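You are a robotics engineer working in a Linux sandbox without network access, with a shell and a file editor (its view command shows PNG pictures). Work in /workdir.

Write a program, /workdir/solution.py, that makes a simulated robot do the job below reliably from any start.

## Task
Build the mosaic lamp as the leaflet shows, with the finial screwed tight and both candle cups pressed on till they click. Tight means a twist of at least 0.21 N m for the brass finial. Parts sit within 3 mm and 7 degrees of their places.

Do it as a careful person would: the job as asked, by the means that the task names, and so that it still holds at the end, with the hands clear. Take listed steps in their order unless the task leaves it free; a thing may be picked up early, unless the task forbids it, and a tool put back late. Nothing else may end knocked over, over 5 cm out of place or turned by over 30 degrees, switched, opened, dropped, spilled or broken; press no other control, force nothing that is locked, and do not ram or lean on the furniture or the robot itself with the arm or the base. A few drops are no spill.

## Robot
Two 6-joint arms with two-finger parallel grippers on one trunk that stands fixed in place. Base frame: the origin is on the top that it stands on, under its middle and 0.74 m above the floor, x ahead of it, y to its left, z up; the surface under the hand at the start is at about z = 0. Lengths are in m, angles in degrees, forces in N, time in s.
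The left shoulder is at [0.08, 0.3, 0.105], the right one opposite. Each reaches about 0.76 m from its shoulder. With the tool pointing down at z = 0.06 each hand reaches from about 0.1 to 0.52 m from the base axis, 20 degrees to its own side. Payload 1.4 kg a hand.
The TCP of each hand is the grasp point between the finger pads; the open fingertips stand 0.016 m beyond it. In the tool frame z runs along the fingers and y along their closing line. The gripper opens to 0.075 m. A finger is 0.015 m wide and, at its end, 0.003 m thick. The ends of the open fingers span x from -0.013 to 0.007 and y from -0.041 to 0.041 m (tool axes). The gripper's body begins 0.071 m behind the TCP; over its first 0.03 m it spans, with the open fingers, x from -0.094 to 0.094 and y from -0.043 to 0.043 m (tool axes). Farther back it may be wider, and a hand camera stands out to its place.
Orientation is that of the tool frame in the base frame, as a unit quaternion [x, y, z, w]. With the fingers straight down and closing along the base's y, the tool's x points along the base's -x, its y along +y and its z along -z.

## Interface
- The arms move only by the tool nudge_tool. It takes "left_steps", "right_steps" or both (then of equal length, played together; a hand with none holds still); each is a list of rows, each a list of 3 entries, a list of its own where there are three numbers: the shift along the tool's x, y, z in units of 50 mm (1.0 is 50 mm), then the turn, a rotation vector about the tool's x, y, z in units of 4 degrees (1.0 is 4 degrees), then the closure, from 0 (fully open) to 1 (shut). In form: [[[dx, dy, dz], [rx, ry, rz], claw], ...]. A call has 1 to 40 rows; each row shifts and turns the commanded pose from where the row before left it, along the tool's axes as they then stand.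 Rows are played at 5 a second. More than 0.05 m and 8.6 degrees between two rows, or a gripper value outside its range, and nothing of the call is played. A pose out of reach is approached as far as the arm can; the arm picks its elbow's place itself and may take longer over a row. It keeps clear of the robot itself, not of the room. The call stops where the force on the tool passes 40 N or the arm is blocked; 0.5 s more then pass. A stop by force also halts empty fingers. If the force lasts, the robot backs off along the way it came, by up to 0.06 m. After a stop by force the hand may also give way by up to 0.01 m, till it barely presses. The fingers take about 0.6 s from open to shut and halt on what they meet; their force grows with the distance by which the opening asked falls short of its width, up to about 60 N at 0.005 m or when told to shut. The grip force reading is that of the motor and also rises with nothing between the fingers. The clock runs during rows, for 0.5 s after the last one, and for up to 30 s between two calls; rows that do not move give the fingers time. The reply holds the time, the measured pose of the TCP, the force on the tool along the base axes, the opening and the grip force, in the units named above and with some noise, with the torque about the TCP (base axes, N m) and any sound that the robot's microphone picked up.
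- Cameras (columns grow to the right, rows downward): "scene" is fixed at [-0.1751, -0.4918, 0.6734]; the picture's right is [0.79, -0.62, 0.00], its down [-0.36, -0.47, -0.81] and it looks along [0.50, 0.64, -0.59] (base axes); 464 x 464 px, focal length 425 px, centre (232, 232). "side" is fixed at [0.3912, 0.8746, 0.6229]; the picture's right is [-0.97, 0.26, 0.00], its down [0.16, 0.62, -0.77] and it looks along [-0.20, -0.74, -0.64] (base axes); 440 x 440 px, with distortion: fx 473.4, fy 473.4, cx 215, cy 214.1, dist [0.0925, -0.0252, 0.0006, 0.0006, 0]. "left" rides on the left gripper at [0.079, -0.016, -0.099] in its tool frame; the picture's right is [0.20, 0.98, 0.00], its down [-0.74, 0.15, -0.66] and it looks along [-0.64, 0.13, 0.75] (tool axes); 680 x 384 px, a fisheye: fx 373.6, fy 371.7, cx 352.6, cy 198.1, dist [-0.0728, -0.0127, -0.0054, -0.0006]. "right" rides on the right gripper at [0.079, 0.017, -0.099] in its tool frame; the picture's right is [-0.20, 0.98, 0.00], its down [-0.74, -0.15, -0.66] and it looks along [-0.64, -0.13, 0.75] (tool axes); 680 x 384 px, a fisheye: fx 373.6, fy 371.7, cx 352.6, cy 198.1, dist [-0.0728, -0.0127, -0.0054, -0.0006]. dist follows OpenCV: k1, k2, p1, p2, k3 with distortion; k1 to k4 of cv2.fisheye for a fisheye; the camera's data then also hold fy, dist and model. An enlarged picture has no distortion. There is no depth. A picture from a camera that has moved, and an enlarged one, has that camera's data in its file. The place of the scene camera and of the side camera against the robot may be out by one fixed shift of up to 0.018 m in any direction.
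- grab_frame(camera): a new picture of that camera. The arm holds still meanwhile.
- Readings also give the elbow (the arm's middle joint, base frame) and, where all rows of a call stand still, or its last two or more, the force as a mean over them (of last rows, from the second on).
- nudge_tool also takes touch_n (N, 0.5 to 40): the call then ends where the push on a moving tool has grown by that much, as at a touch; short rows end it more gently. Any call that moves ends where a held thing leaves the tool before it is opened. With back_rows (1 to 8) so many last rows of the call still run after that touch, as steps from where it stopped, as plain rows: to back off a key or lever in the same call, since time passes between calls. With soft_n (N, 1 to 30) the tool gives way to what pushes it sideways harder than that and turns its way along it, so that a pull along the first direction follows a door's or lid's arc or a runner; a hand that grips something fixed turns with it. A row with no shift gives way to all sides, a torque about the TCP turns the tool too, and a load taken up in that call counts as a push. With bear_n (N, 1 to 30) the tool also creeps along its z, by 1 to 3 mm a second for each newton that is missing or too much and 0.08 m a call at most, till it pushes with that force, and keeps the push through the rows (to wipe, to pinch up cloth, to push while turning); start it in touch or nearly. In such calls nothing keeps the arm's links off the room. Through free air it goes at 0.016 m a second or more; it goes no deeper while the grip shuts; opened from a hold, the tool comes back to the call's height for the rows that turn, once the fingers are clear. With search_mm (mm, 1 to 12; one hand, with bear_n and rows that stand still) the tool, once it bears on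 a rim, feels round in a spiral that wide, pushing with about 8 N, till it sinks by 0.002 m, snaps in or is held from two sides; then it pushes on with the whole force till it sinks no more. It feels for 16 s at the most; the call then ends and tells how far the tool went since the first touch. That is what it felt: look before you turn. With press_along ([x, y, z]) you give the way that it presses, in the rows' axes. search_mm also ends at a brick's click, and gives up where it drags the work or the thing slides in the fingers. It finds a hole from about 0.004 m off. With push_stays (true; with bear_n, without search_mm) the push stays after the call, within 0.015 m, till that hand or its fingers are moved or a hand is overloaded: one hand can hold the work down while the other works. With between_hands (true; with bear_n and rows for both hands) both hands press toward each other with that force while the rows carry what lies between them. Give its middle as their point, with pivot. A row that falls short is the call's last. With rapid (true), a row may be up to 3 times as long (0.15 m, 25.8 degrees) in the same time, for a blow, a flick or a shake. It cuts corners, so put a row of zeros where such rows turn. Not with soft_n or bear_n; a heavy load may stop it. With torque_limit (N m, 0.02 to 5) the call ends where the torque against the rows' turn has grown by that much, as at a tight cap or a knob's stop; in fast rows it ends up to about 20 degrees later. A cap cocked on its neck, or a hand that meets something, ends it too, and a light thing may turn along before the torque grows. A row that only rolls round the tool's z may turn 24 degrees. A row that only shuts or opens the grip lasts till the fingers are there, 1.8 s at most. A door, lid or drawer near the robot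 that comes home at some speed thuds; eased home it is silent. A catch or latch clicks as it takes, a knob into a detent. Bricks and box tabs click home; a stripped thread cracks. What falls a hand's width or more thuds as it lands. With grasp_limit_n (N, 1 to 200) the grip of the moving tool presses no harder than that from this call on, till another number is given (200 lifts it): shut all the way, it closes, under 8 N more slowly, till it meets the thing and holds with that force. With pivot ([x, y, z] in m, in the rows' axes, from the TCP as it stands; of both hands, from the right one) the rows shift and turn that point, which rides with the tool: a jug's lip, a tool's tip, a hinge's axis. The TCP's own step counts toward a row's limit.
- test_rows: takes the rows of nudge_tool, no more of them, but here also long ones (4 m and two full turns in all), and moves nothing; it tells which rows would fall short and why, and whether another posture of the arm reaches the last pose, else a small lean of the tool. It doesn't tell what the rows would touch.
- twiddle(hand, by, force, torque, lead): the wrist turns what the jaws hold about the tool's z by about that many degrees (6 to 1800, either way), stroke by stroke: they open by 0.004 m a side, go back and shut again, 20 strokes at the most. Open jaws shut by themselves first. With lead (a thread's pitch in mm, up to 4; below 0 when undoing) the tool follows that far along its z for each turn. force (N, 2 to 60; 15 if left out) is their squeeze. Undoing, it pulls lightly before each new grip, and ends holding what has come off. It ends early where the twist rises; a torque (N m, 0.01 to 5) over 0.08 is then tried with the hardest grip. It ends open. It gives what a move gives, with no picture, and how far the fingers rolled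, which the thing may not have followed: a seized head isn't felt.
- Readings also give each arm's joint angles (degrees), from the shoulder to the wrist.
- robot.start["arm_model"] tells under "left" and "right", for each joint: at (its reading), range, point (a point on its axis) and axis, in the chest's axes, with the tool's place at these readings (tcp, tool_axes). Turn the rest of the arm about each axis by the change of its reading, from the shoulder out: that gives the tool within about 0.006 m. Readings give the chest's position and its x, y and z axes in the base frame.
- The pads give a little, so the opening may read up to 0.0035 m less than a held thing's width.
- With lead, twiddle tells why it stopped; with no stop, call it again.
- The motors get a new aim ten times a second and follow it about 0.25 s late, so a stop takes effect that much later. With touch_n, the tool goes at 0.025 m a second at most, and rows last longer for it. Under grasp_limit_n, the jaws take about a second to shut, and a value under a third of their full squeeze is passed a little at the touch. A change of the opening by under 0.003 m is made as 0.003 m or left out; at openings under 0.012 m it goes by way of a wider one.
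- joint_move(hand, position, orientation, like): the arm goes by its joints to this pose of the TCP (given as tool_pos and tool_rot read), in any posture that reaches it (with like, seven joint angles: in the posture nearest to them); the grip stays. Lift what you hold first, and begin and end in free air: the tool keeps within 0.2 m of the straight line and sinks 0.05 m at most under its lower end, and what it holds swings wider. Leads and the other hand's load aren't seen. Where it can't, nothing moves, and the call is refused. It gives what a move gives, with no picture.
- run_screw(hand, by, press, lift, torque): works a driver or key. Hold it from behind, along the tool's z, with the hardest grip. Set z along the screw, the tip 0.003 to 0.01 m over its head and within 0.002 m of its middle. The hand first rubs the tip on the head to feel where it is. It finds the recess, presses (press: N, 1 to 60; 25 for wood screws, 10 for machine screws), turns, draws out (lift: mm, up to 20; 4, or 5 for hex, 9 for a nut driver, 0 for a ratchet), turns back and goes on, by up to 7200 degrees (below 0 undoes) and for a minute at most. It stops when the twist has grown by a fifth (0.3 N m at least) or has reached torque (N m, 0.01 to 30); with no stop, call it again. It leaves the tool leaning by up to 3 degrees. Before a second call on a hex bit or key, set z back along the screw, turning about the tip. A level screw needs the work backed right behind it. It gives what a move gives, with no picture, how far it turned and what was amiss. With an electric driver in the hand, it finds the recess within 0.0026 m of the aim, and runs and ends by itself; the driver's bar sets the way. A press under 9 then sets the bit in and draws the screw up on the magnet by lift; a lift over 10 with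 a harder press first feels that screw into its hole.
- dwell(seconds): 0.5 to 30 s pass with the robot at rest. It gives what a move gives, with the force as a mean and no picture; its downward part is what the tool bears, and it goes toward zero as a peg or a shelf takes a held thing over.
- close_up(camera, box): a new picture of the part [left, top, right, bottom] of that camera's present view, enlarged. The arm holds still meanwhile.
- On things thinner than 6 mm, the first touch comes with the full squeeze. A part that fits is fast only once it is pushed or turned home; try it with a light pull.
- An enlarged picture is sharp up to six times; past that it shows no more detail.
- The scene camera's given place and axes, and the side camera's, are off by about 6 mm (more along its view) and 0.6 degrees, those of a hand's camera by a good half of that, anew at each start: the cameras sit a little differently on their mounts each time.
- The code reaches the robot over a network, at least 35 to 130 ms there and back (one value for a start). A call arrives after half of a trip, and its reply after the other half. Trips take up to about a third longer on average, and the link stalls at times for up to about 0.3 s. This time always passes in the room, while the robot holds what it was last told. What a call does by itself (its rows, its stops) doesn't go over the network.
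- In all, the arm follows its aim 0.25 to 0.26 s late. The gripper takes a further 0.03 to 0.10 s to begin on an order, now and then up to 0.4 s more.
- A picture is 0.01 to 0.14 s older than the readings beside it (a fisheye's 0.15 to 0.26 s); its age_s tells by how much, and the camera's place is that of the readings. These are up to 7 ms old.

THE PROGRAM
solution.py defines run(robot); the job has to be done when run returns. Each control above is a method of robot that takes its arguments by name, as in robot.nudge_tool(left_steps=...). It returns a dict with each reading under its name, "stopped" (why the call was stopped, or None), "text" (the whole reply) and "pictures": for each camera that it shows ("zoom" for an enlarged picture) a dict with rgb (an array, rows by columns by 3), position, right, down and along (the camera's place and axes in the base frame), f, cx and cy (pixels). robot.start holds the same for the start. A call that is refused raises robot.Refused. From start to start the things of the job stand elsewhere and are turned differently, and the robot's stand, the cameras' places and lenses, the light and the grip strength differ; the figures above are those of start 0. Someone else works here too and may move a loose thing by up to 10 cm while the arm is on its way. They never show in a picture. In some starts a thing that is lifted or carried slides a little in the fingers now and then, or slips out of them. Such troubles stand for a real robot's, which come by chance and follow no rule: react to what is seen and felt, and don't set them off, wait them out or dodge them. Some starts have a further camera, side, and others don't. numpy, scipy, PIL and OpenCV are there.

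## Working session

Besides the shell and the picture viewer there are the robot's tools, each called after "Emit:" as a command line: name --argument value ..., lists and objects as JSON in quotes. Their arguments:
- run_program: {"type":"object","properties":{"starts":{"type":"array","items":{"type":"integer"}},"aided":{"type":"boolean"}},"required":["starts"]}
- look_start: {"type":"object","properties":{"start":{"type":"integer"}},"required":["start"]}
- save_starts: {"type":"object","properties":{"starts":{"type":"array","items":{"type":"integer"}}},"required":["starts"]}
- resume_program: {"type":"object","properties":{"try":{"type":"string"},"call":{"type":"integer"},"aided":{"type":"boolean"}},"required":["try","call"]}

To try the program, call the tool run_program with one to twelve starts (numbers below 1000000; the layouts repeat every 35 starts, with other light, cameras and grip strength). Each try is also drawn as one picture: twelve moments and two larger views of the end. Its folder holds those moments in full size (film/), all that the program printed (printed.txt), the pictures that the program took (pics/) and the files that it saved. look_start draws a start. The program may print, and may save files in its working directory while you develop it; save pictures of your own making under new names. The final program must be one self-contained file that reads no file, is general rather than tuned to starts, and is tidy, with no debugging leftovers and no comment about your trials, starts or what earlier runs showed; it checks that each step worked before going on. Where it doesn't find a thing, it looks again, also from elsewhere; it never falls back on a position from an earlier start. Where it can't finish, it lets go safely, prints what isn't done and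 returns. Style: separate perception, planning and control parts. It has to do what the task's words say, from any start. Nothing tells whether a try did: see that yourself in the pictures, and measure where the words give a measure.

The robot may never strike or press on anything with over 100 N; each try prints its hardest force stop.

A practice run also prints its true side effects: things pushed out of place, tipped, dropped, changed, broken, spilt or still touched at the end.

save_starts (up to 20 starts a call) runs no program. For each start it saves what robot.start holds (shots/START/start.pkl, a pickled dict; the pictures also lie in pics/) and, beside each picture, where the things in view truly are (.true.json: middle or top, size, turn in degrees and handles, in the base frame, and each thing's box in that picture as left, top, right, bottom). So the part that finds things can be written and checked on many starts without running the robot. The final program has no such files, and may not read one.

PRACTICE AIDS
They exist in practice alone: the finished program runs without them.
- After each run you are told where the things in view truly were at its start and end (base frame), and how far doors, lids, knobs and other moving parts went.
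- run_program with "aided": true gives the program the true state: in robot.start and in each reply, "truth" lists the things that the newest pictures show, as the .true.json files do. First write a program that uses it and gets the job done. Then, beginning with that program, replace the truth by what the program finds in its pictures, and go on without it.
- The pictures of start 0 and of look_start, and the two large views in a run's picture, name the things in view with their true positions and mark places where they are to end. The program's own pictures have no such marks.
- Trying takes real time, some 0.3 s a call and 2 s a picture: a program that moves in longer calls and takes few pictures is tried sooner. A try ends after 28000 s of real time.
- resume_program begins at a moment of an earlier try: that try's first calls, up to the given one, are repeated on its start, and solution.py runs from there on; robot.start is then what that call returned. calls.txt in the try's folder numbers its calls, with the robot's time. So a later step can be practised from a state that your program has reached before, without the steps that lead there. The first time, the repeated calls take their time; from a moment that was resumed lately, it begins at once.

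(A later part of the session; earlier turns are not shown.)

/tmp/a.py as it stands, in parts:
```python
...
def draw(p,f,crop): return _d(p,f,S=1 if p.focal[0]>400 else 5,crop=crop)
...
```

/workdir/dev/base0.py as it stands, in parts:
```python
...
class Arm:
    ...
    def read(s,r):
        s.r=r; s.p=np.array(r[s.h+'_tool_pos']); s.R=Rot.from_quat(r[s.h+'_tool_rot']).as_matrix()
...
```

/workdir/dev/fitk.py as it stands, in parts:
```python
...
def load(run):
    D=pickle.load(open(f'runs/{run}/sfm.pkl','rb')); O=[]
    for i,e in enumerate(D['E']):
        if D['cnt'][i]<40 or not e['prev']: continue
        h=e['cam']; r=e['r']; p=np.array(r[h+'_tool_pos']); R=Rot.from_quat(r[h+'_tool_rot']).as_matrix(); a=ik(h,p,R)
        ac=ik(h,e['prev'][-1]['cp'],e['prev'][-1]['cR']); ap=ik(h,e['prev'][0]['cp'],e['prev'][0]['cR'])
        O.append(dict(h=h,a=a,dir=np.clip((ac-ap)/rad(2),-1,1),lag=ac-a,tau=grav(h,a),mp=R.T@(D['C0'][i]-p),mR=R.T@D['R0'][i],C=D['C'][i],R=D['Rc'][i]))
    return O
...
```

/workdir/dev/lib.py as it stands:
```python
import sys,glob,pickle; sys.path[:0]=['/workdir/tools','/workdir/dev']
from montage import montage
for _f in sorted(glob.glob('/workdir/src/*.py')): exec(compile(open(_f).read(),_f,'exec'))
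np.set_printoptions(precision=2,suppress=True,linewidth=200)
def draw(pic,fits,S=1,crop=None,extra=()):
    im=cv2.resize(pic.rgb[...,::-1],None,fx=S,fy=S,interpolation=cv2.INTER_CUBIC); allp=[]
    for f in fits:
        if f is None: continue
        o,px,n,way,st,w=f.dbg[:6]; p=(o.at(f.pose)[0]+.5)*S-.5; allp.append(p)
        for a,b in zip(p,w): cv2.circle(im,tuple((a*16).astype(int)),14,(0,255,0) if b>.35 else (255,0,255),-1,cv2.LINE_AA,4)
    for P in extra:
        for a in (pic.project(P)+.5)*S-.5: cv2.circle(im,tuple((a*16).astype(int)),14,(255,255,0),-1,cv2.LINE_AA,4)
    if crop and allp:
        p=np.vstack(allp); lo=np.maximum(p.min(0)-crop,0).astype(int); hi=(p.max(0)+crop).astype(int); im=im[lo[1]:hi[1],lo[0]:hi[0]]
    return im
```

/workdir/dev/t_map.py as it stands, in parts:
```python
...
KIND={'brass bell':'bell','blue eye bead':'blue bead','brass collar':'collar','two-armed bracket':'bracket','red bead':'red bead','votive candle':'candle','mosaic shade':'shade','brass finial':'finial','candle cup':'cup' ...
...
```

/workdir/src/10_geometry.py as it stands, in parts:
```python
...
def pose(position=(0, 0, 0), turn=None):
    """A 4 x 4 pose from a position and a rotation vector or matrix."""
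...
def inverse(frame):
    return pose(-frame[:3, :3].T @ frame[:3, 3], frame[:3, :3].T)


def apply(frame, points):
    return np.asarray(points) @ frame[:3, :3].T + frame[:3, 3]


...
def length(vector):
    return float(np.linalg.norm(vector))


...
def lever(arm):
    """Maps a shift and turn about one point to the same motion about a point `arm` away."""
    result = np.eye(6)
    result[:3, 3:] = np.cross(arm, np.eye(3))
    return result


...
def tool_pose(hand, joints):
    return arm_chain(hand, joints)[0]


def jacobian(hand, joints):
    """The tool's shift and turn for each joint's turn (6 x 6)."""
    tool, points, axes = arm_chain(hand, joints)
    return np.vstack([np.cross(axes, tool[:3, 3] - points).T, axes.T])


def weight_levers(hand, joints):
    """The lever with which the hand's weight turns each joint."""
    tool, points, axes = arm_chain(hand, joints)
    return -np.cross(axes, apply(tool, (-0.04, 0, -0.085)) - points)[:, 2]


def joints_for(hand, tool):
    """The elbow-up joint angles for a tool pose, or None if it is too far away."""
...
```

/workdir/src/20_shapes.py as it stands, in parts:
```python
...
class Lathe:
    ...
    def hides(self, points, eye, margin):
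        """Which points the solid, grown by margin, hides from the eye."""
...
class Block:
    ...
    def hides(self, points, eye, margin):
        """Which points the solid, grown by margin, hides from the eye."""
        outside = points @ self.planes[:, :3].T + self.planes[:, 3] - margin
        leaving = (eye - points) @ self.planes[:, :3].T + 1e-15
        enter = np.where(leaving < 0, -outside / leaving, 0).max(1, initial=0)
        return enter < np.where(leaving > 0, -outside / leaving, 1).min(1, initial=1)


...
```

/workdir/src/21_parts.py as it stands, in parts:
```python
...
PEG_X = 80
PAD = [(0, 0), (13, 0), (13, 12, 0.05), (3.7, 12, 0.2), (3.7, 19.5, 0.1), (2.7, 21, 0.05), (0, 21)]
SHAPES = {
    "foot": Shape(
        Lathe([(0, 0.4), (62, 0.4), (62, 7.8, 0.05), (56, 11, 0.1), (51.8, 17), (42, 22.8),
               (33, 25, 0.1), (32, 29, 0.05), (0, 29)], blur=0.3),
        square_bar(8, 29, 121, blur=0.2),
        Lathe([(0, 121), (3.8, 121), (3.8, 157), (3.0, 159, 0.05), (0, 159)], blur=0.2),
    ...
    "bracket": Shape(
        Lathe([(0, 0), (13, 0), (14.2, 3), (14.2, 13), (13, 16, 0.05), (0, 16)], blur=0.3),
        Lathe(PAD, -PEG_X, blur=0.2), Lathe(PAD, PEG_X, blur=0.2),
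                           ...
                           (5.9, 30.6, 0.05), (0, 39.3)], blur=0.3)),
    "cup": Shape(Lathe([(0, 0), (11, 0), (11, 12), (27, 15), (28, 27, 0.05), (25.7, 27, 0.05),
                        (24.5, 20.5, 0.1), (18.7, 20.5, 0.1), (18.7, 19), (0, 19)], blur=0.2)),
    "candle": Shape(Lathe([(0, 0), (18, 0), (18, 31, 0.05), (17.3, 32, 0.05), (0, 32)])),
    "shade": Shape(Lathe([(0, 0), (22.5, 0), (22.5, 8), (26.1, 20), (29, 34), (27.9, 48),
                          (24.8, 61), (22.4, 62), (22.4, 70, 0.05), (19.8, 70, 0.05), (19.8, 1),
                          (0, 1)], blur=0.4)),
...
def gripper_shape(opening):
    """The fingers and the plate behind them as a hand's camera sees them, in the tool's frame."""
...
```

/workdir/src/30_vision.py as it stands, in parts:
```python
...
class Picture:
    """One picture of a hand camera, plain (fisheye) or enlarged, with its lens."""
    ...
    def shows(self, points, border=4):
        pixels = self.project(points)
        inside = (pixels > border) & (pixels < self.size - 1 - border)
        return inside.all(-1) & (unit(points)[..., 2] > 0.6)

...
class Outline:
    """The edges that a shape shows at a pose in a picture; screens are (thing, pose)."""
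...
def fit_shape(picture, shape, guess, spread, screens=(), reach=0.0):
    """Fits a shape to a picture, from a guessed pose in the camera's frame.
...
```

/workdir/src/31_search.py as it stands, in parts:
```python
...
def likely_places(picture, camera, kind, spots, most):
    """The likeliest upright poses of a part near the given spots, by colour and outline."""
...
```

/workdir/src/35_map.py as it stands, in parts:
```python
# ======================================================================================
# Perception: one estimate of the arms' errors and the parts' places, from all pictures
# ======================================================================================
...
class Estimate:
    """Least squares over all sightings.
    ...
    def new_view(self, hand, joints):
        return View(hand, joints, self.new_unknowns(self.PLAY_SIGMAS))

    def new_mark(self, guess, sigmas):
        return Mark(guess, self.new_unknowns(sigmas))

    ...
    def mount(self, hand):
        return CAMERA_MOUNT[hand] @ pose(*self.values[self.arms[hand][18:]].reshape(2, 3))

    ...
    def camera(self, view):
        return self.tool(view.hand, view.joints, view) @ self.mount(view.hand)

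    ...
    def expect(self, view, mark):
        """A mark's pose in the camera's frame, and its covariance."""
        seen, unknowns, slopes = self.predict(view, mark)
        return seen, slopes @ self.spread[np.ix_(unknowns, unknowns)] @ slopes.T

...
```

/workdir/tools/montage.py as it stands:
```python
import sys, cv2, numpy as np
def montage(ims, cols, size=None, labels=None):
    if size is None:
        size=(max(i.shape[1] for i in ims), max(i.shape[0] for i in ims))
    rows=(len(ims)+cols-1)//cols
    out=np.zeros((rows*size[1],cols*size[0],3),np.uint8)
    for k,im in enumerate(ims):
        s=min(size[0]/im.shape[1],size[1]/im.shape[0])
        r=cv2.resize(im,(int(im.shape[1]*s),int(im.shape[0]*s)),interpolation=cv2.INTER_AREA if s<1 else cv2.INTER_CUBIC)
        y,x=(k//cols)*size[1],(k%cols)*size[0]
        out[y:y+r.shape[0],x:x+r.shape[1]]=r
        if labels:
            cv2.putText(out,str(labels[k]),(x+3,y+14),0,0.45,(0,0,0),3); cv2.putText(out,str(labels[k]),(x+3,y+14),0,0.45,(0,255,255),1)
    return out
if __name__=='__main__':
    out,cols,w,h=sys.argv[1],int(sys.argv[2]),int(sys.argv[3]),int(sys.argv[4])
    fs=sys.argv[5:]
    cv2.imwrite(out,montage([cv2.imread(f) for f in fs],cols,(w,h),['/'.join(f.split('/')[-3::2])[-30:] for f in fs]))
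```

View /workdir/view/m1.png

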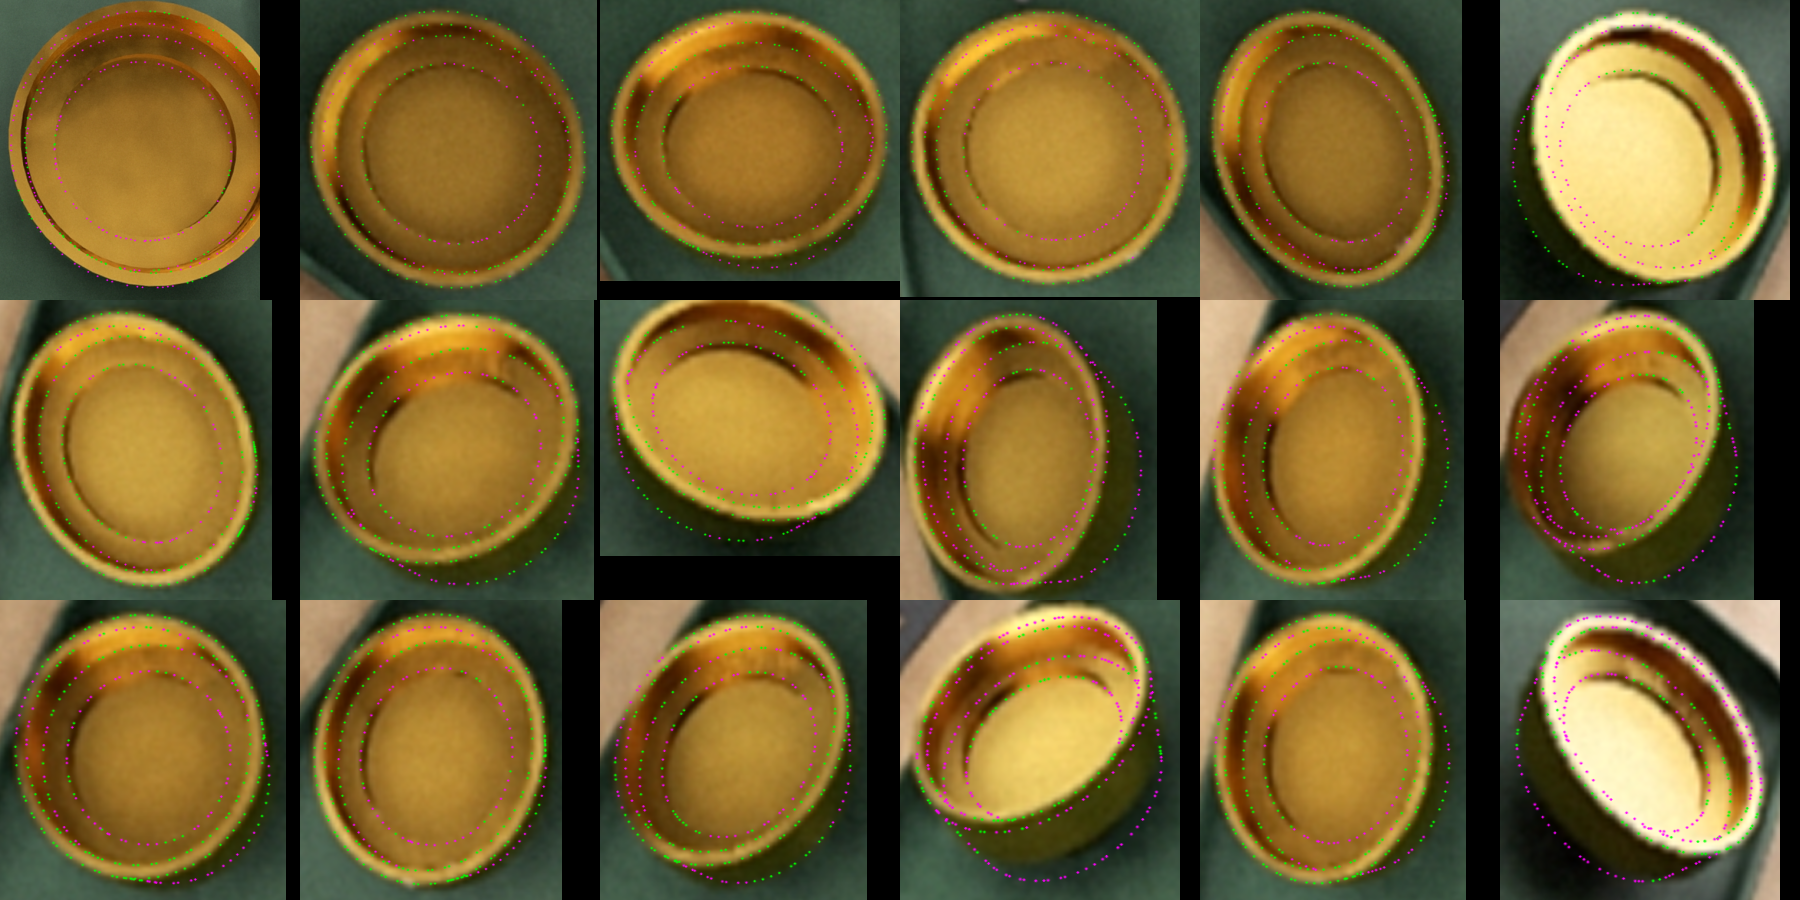

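```bash
cd /workdir && df -h . | tail -1; du -sh runs/*; ls runs/005_start9 runs/005_start9/pics | head -22; head -5 runs/005_start9/calls.txt | cut -c1-200; cat > /tmp/b.py <<'EOF'
exec(open('dev/lib.py').read())
for run in ('004_start9','004_start1'):
  log=pickle.load(open(f'runs/{run}/log.pkl','rb'))
  for h in HANDS:
    A=[];b=[];prev=None
    for e in log:
        if e['kind']=='move' and e['h']==h:
            r=e['r']
            if 'reach' in r['text'] or r['stopped']: print('stop at',len(b)); break
            q=joints_for(h,pose(r[h+'_tool_pos'],Rotation.from_quat(r[h+'_tool_rot']).as_matrix())); c=joints_for(h,pose(e['cp'],e['cR']))
            if prev is not None: A.append(np.c_[np.diag(np.clip((c-prev)/DEG/2,-1,1)),np.diag(weight_levers(h,q))[:,1:5],np.linalg.solve(jacobian(h,q),lever(e['cp']-[.397,.297*(1 if h=='left' else -1),.12]))*[MM,MM,MM,DEG,DEG,DEG]/DEG]); b.append((c-q)/DEG)
            prev=c
    b=np.array(b)
    if len(b)<5: continue
    A=np.vstack(A)
    for n in (10,16):
        x=np.linalg.lstsq(A[:,:n],b.ravel(),rcond=None)[0]; print(run,h,len(b),'dir',x[:6],'grav',x[6:10],x[10:],'res',(A[:,:n]@x-b.ravel()).reshape(-1,6).std(0))
log=pickle.load(open(f'runs/006_start9/log.pkl','rb')); print(log[-1]['r'])
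EOF
python3 /tmp/b.py
```

```text
/dev/vda        252G  1.9G   80G   3% /
12M	runs/003_start0
93M	runs/004_start1
95M	runs/004_start9
86M	runs/005_start9
8.7M	runs/006_start9
runs/005_start9:
calls.txt
film
film.png
log.pkl
pics
printed.txt
solution.py

runs/005_start9/pics:
000_left.json
000_left.png
000_right.json
000_right.png
000_scene.json
000_scene.png
000_side.json
000_side.png
009_left.json
009_left.png
010_zoom.json
010_zoom.png
1 1.8 s nudge_tool
2 3.8 s nudge_tool
3 5.5 s nudge_tool
4 7.5 s nudge_tool
5 9.9 s nudge_tool
004_start9 left 39 dir [0.18 0.25 0.25 0.11 0.26 0.25] grav [-0.29  0.29 -1.2  -1.62] [] res [0.23 0.2  0.29 0.2  0.13 0.26]
004_start9 left 39 dir [0.16 0.24 0.25 0.13 0.27 0.25] grav [ 0.19  0.28 -0.21 -0.68] [ 0.16  0.14  0.67 -0.05 -0.14  0.02] res [0.22 0.2  0.3  0.2  0.13 0.26]
004_start9 right 39 dir [0.15 0.26 0.25 0.07 0.26 0.28] grav [-0.73  0.8  -8.17 -1.1 ] [] res [0.22 0.22 0.31 0.24 0.13 0.32]
004_start9 right 39 dir [0.18 0.27 0.21 0.1  0.26 0.29] grav [-1.16  1.19 -4.05  0.44] [ 1.41  0.79  0.54  0.01 -0.19  0.18] res [0.22 0.22 0.29 0.22 0.13 0.29]
004_start1 left 39 dir [0.2  0.25 0.27 0.09 0.27 0.18] grav [ 0.29 -0.67 -1.43 -3.49] [] res [0.23 0.2  0.32 0.26 0.15 0.26]
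004_start1 left 39 dir [0.21 0.26 0.25 0.09 0.27 0.17] grav [-0.26  0.37 -1.66 -3.01] [ 0.84  0.64  0.58  0.03 -0.05  0.04] res [0.22 0.2  0.32 0.26 0.15 0.26]
004_start1 right 39 dir [0.19 0.37 0.33 0.28 0.18 0.24] grav [-0.14 -0.21  1.33 -4.99] [] res [0.25 0.29 0.47 0.28 0.12 0.26]
004_start1 right 39 dir [0.17 0.37 0.33 0.3  0.19 0.23] grav [ 0.18 -0.37  3.66 -2.1 ] [ 0.2   0.32 -0.05  0.16 -0.07  0.04] res [0.24 0.3  0.47 0.28 0.12 0.26]
{'stopped': "stopped in row 8 (right hand): the force on the tool changed by as much as was asked; the commanded pose now lies on the row's line, as far along as the tool got", 'text': "time: 73.3\nleft_tool_pos: [0.3973, 0.2961, 0.1158]\nleft_tool_rot: [0.001, 1.0, -0.003, -0.006]\nleft_contact_force: [0.5, -0.6, 0.6]\nleft_moment: [0.02, 0.02, 0.03]\nleft_opening: 0.0751\nleft_finger_force: 0.0\nleft_joint angles: [0.4, 25.2, 0.0, 76.0, 79.5, 89.7, 0.4]\nleft_elbow: [0.192, 0.2989, 0.344]\nright_tool_pos: [0.2691, -0.1691, 0.018]\nright_tool_rot: [0.501, 0.866, 0.004, -0.005]\nright_contact_force: [0.8, 0.4, 1.0]\nright_moment: [0.0, -0.01, 0.0]\nright_opening: 0.0\nright_finger_force: 39.6\nright_joint angles: [21.4, 0.5, 0.0, 129.4, 50.1, 89.3, 81.4]\nright_elbow: [0.081, -0.292, 0.3691]\nright joints allow a turn about the tool's z of: [30.0, -210.0]\nchest position: [-0.0, 0.0002, 0.1051]\nchest axes: [[1.0, 0.0, 0.0], [0.0, 1.0, 0.0], [0.0, 0.0, 1.0]]\nstopped in row 8 (right hand): the force on the tool changed by as much as was asked; the commanded pose now lies on the row's line, as far along as the tool got", 'time': 73.3, 'left_tool_pos': [0.3973, 0.2961, 0.1158], 'left_tool_rot': [0.001, 1.0, -0.003, -0.006], 'left_contact_force': [0.5, -0.6, 0.6], 'left_moment': [0.02, 0.02, 0.03], 'left_opening': 0.0751, 'left_finger_force':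 0.0, 'left_joint angles': [0.4, 25.2, 0.0, 76.0, 79.5, 89.7, 0.4], 'left_elbow': [0.192, 0.2989, 0.344], 'right_tool_pos': [0.2691, -0.1691, 0.018], 'right_tool_rot': [0.501, 0.866, 0.004, -0.005], 'right_contact_force': [0.8, 0.4, 1.0], 'right_moment': [0.0, -0.01, 0.0], 'right_opening': 0.0, 'right_finger_force': 39.6, 'right_joint angles': [21.4, 0.5, 0.0, 129.4, 50.1, 89.3, 81.4], 'right_elbow': [0.081, -0.292, 0.3691], "right joints allow a turn about the tool's z of": [30.0, -210.0], 'chest position': [-0.0, 0.0002, 0.1051], 'chest axes': [[1.0, 0.0, 0.0], [0.0, 1.0, 0.0], [0.0, 0.0, 1.0]], 'stopped in row 8 (right hand)': "the force on the tool changed by as much as was asked; the commanded pose now lies on the row's line, as far along as the tool got"}
```

```bash
cd /workdir && cat > /tmp/b.py <<'EOF'
exec(open('dev/lib.py').read())
SV=[(35,-25,15,-4,0,0),(40,-20,8,-4,-10,-95),(-15,-30,22,-4,0,0),(-15,-20,8,-4,-10,-95),(-55,-15,-5,-4,0,0),(-50,-10,0,-4,10,95)]
g=np.stack(np.meshgrid(np.arange(.7,0,-.004),np.arange(.8,-.8,-.004),indexing='ij'),-1); P=np.c_[g.reshape(-1,2),np.full(g.size//2,.02)]; G=gripper_shape(OPEN); ims=[]; tot=0
for q in SV:
    T=tool_pose('left',np.array(q)*DEG); C=T@CAMERA_MOUNT['left']; print(T[:3,3],C[:3,3],apply(T,G.hull)[:,2].min(),apply(T,G.hull)[:,0].max())
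    pic=Picture(pickle.load(open('shots/0/start.pkl','rb'))['pictures']['left']); X=apply(inverse(C),P); ok=pic.shows(X,25)&(np.linalg.norm(X,axis=1)<.48)&~G.hides(apply(inverse(T),P),CAMERA_MOUNT['left'][:3,3],.006)
    tot=tot+ok; ims.append(ok*120)
def im(a):
    o=np.repeat(a.reshape(g.shape[:2])[...,None],3,2).astype(np.uint8)
    for d,c in (((0,0),(0,255,255)),((-.05,-.25),(0,0,255))):
        for p in [(.335,.18),(.385,.52),(.385,.36),(.31,.445),(.235,.44),(.235,.525),(.235,.36),(.22,-.03),(.22,-.14),(.39,-.03),(.39,-.14)]: cv2.circle(o,(int((.8-p[1]-d[1])/.004),int((.7-p[0]-d[0])/.004)),3,c,-1)
    return o
t2=tot.reshape(g.shape[:2]); cv2.imwrite('view/m1.png',montage([im(a) for a in ims+[tot*40,(t2+t2[:,::-1])*30]],4))
EOF
python3 /tmp/b.py
```

```text
[0.19 0.39 0.2 ] [0.11 0.32 0.28] 0.18545489060245063 0.28634196127326084
[0.23 0.46 0.23] [0.14 0.51 0.31] 0.20074408670619348 0.30881437547926577
[0.18 0.27 0.18] [0.09 0.28 0.26] 0.16642836271946224 0.275686494364421
[0.28 0.25 0.23] [0.28 0.36 0.31] 0.20074408670619348 0.3372106873915899
[0.19 0.12 0.26] [0.11 0.2  0.32] 0.24584376818617842 0.2758348555046591
[0.22 0.09 0.23] [0.15 0.02 0.32] 0.20348291906517135 0.31218509231668684
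```

View /workdir/view/m1.png

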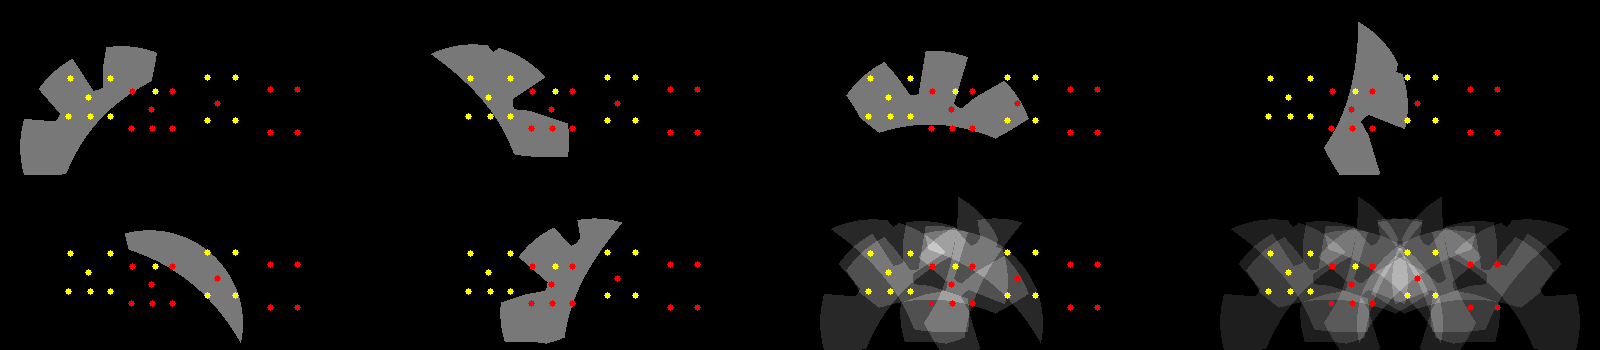

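```bash
cd /workdir && cat > dev/survey.py <<'EOF'
exec(open('dev/lib.py').read())
rng=np.random.default_rng(0); G=gripper_shape(OPEN)
P=np.array([(x,y,.02) for x in np.arange(.11,.47,.035) for y in np.arange(-.18,.64,.035) if .1<np.hypot(x-.06,y-.3)<.5])
pics={h:Picture(pickle.load(open('shots/0/start.pkl','rb'))['pictures'][h]) for h in HANDS}
C=[]
while len(C)<2500:
    q=np.round(rng.uniform([-75,-45,-30,-25,-30,-110],[60,20,35,-4,30,110])/5)*5; T=tool_pose('left',q*DEG); B=apply(T,np.vstack([G.hull,[[.1,0,-.11],[-.044,0,-.2]]]))
    if B[:,2].min()<.19 or B[:,0].max()>.42 or np.hypot(B[:,0],B[:,1]).min()<.15 or np.hypot(B[:,0]-.06,B[:,1]-.3).min()<.06 or B[:,1].min()<-.05: continue
    ok=[]
    for h,s in (('left',1),('right',-1)):
        T=tool_pose(h,q*DEG*[s,1,1,1,s,s]); X=apply(inverse(T@CAMERA_MOUNT[h]),P*[1,s,1]); ok.append(pics[h].shows(X,30)&(np.linalg.norm(X,axis=1)<.45)&~G.hides(apply(inverse(T),P*[1,s,1]),CAMERA_MOUNT[h][:3,3],.008))
    C.append((q,np.concatenate(ok)))
A=np.array([c[1] for c in C]).astype(int); Q=np.array([c[0] for c in C])
val=lambda n:np.array([0,1,1.5,1.7,1.8,1.85,1.9,1.9,1.9,1.9])[n].mean(-1)
S=list(range(7))
for it in range(5):
    for k in range(len(S)):
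        o=S[:k]+S[k+1:]; div=sum(w*np.std(np.c_[np.tile(Q[o,j],(len(Q),1)),Q[:,j]],1) for j,w in ((5,.002),(4,.003),(1,.002)))
        S[k]=int(np.argmax(val(A[o].sum(0)+A)+div))
n=A[S].sum(0); print(sorted(Q[S].astype(int).tolist()),np.bincount(n)); print(np.tile(P,(2,1))[n==0][:,:2].T)
EOF
python3 dev/survey.py
```

```text
[[-65, -40, 30, -15, 20, -110], [-50, -10, 0, -5, 10, 0], [-35, 5, -10, -20, -30, 95], [-20, -35, 25, -15, 30, -105], [35, 10, -20, -10, 20, -110], [45, -30, 20, -25, -25, 110], [45, -25, 10, -10, -10, 105]] [ 14 122 256  70   6]
[[ 0.11  0.11  0.15  0.18  0.22  0.32  0.11  0.11  0.15  0.18  0.18  0.22  0.22  0.32]
 [-0.18  0.62 -0.18 -0.18 -0.14  0.59 -0.18  0.62 -0.18 -0.18  0.38 -0.14  0.38  0.59]]
```

```bash
cd /workdir && python3 - <<'EOF'
s=open('src/21_parts.py').read()
s=s.replace('''(27, 15), (28, 27, 0.05), (25.7, 27, 0.05),
                        (24.5, 20.5, 0.1), (18.7, 20.5, 0.1), (18.7, 19), (0, 19)]''','''(27, 15.5), (28, 27, 0.05), (25.3, 27, 0.05),
                        (24.6, 18, 0.1), (18.9, 18, 0.1), (18.9, 16.5), (0, 16.5)]''')
s=s.replace('(22.5, 0), (22.5, 8), (26.1, 20), (29, 34), (27.9, 48),','(22.4, 0), (23, 8), (27.1, 20), (29, 34), (27.9, 48),').replace('(24.8, 61), (22.4, 62), (22.4, 70, 0.05), (19.8, 70, 0.05), (19.8, 1)','(24.4, 61), (22.3, 62), (22.3, 70, 0.05), (19.6, 70, 0.05), (19.6, 1)')
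s=s.replace('(14.2, 3), (14.2, 13)','(13.5, 3), (13.5, 13)').replace('(3.7, 12, 0.2), (3.7, 19.5, 0.1), (2.7, 21, 0.05), (0, 21)','(3.7, 12, 0.2), (3.7, 20, 0.1), (2.4, 21.5, 0.05), (0, 21.5)')
open('src/21_parts.py','w').write(s)
EOF
cat > dev/t_det.py <<'EOF'
exec(open('dev/t_map.py').read().split("if __name")[0])
SP=np.array(list(product(np.arange(.09,.52,.03),np.arange(-.69,.7,.03),[.004])))
R={}; t0=time.time(); n=0; bad=[]
for run in sys.argv[1:]:
    log=[e for e in pickle.load(open(f'runs/{run}/log.pkl','rb')) if e['kind']=='pic' and e['cam']==e['h']]; T={}
    for e in log:
        for t in (e['truth']['things'] if isinstance(e['truth'],dict) else e['truth']):
            if t['name'] in KIND: T[KIND[t['name']],round(t['centre'][1],2)]=np.array([*t['centre'][:2],t['foot_top_z'][0]])
    for e in log[::3]:
        est=Estimate(); h=e['h']; r=e['r']; pic=Picture(e['pic']); q=joints_for(h,pose(r[h+'_tool_pos'],Rotation.from_quat(r[h+'_tool_rot']).as_matrix())); v=est.new_view(h,q); G=gripper_shape(r[h+'_opening']); C=est.camera(v); n+=1
        for kind in SHAPES:
            hit=set()
            for at in likely_places(pic,C,kind,SP[np.linalg.norm(SP-C[:3,3],axis=1)<.47],3):
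                m=est.new_mark(at,[.003,.003,.002,.001,.001,.1]); g,S=est.expect(v,m); scr=[(G,inverse(est.mount(h)))]
                f=fit_shape(pic,SHAPES[kind],g,S,scr)
                if f is None or f.seen<.7: continue
                ok=[k for k,p in T.items() if k[0]==kind and length(p-at[:3,3])<.045]; hit|=set(ok)
                R.setdefault(kind,([],[],[]))[0 if ok else 1].append(f.score)
                if not ok and f.score>.42 or ok and f.score<.4: bad.append((draw(pic,[f],S=4,crop=30),f'{kind} {f.score:.2f} {bool(ok)}'))
            for k,p in T.items():
                if k[0]==kind and k not in hit and length(p-C[:3,3])<.44 and Outline(pic,SHAPES[kind],inverse(C)@pose(p,UP*1.57),[(G,inverse(est.mount(h)))]).seen>.97: R.setdefault(kind,([],[],[]))[2].append(1)
print((time.time()-t0)/n,'s/pic')
for k,(a,b,c) in R.items(): print(k,len(a),'true',np.sort(a)[:6],'med %.2f'%np.median(a),len(b),'false',np.sort(b)[::-1][:5],'missed',len(c))
cv2.imwrite('view/m1.png',montage([b[0] for b in bad[:32]],8,(200,200),[b[1] for b in bad[:32]]))
EOF
python3 dev/t_det.py 004_start9 004_start1
```

```text
2.8650742053985594 s/pic
foot 14 true [0.27 0.35 0.36 0.43 0.47 0.48] med 0.52 55 false [0.25 0.23 0.21 0.21 0.2 ] missed 0
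bell 14 true [0.63 0.63 0.64 0.65 0.67 0.67] med 0.68 105 false [0.45 0.43 0.43 0.43 0.4 ] missed 0
blue bead 19 true [0.14 0.14 0.17 0.18 0.2  0.2 ] med 0.53 67 false [0.36 0.34 0.34 0.32 0.31] missed 0
collar 20 true [0.53 0.55 0.56 0.58 0.59 0.6 ] med 0.63 109 false [0.43 0.43 0.41 0.41 0.41] missed 0
bracket 11 true [0.3  0.55 0.55 0.56 0.6  0.62] med 0.62 97 false [0.5  0.42 0.41 0.38 0.37] missed 0
red bead 13 true [0.1  0.17 0.18 0.26 0.51 0.55] med 0.62 29 false [0.36 0.33 0.33 0.33 0.33] missed 0
finial 13 true [0.48 0.56 0.62 0.64 0.64 0.65] med 0.67 113 false [0.74 0.72 0.67 0.67 0.66] missed 1
cup 19 true [0.31 0.35 0.39 0.41 0.42 0.43] med 0.53 86 false [0.36 0.35 0.34 0.34 0.33] missed 0
candle 25 true [0.59 0.61 0.61 0.62 0.64 0.64] med 0.68 84 false [0.54 0.5  0.5  0.46 0.44] missed 0
shade 37 true [0.19 0.2  0.2  0.21 0.25 0.31] med 0.62 28 false [0.27 0.27 0.27 0.27 0.26] missed 0
```

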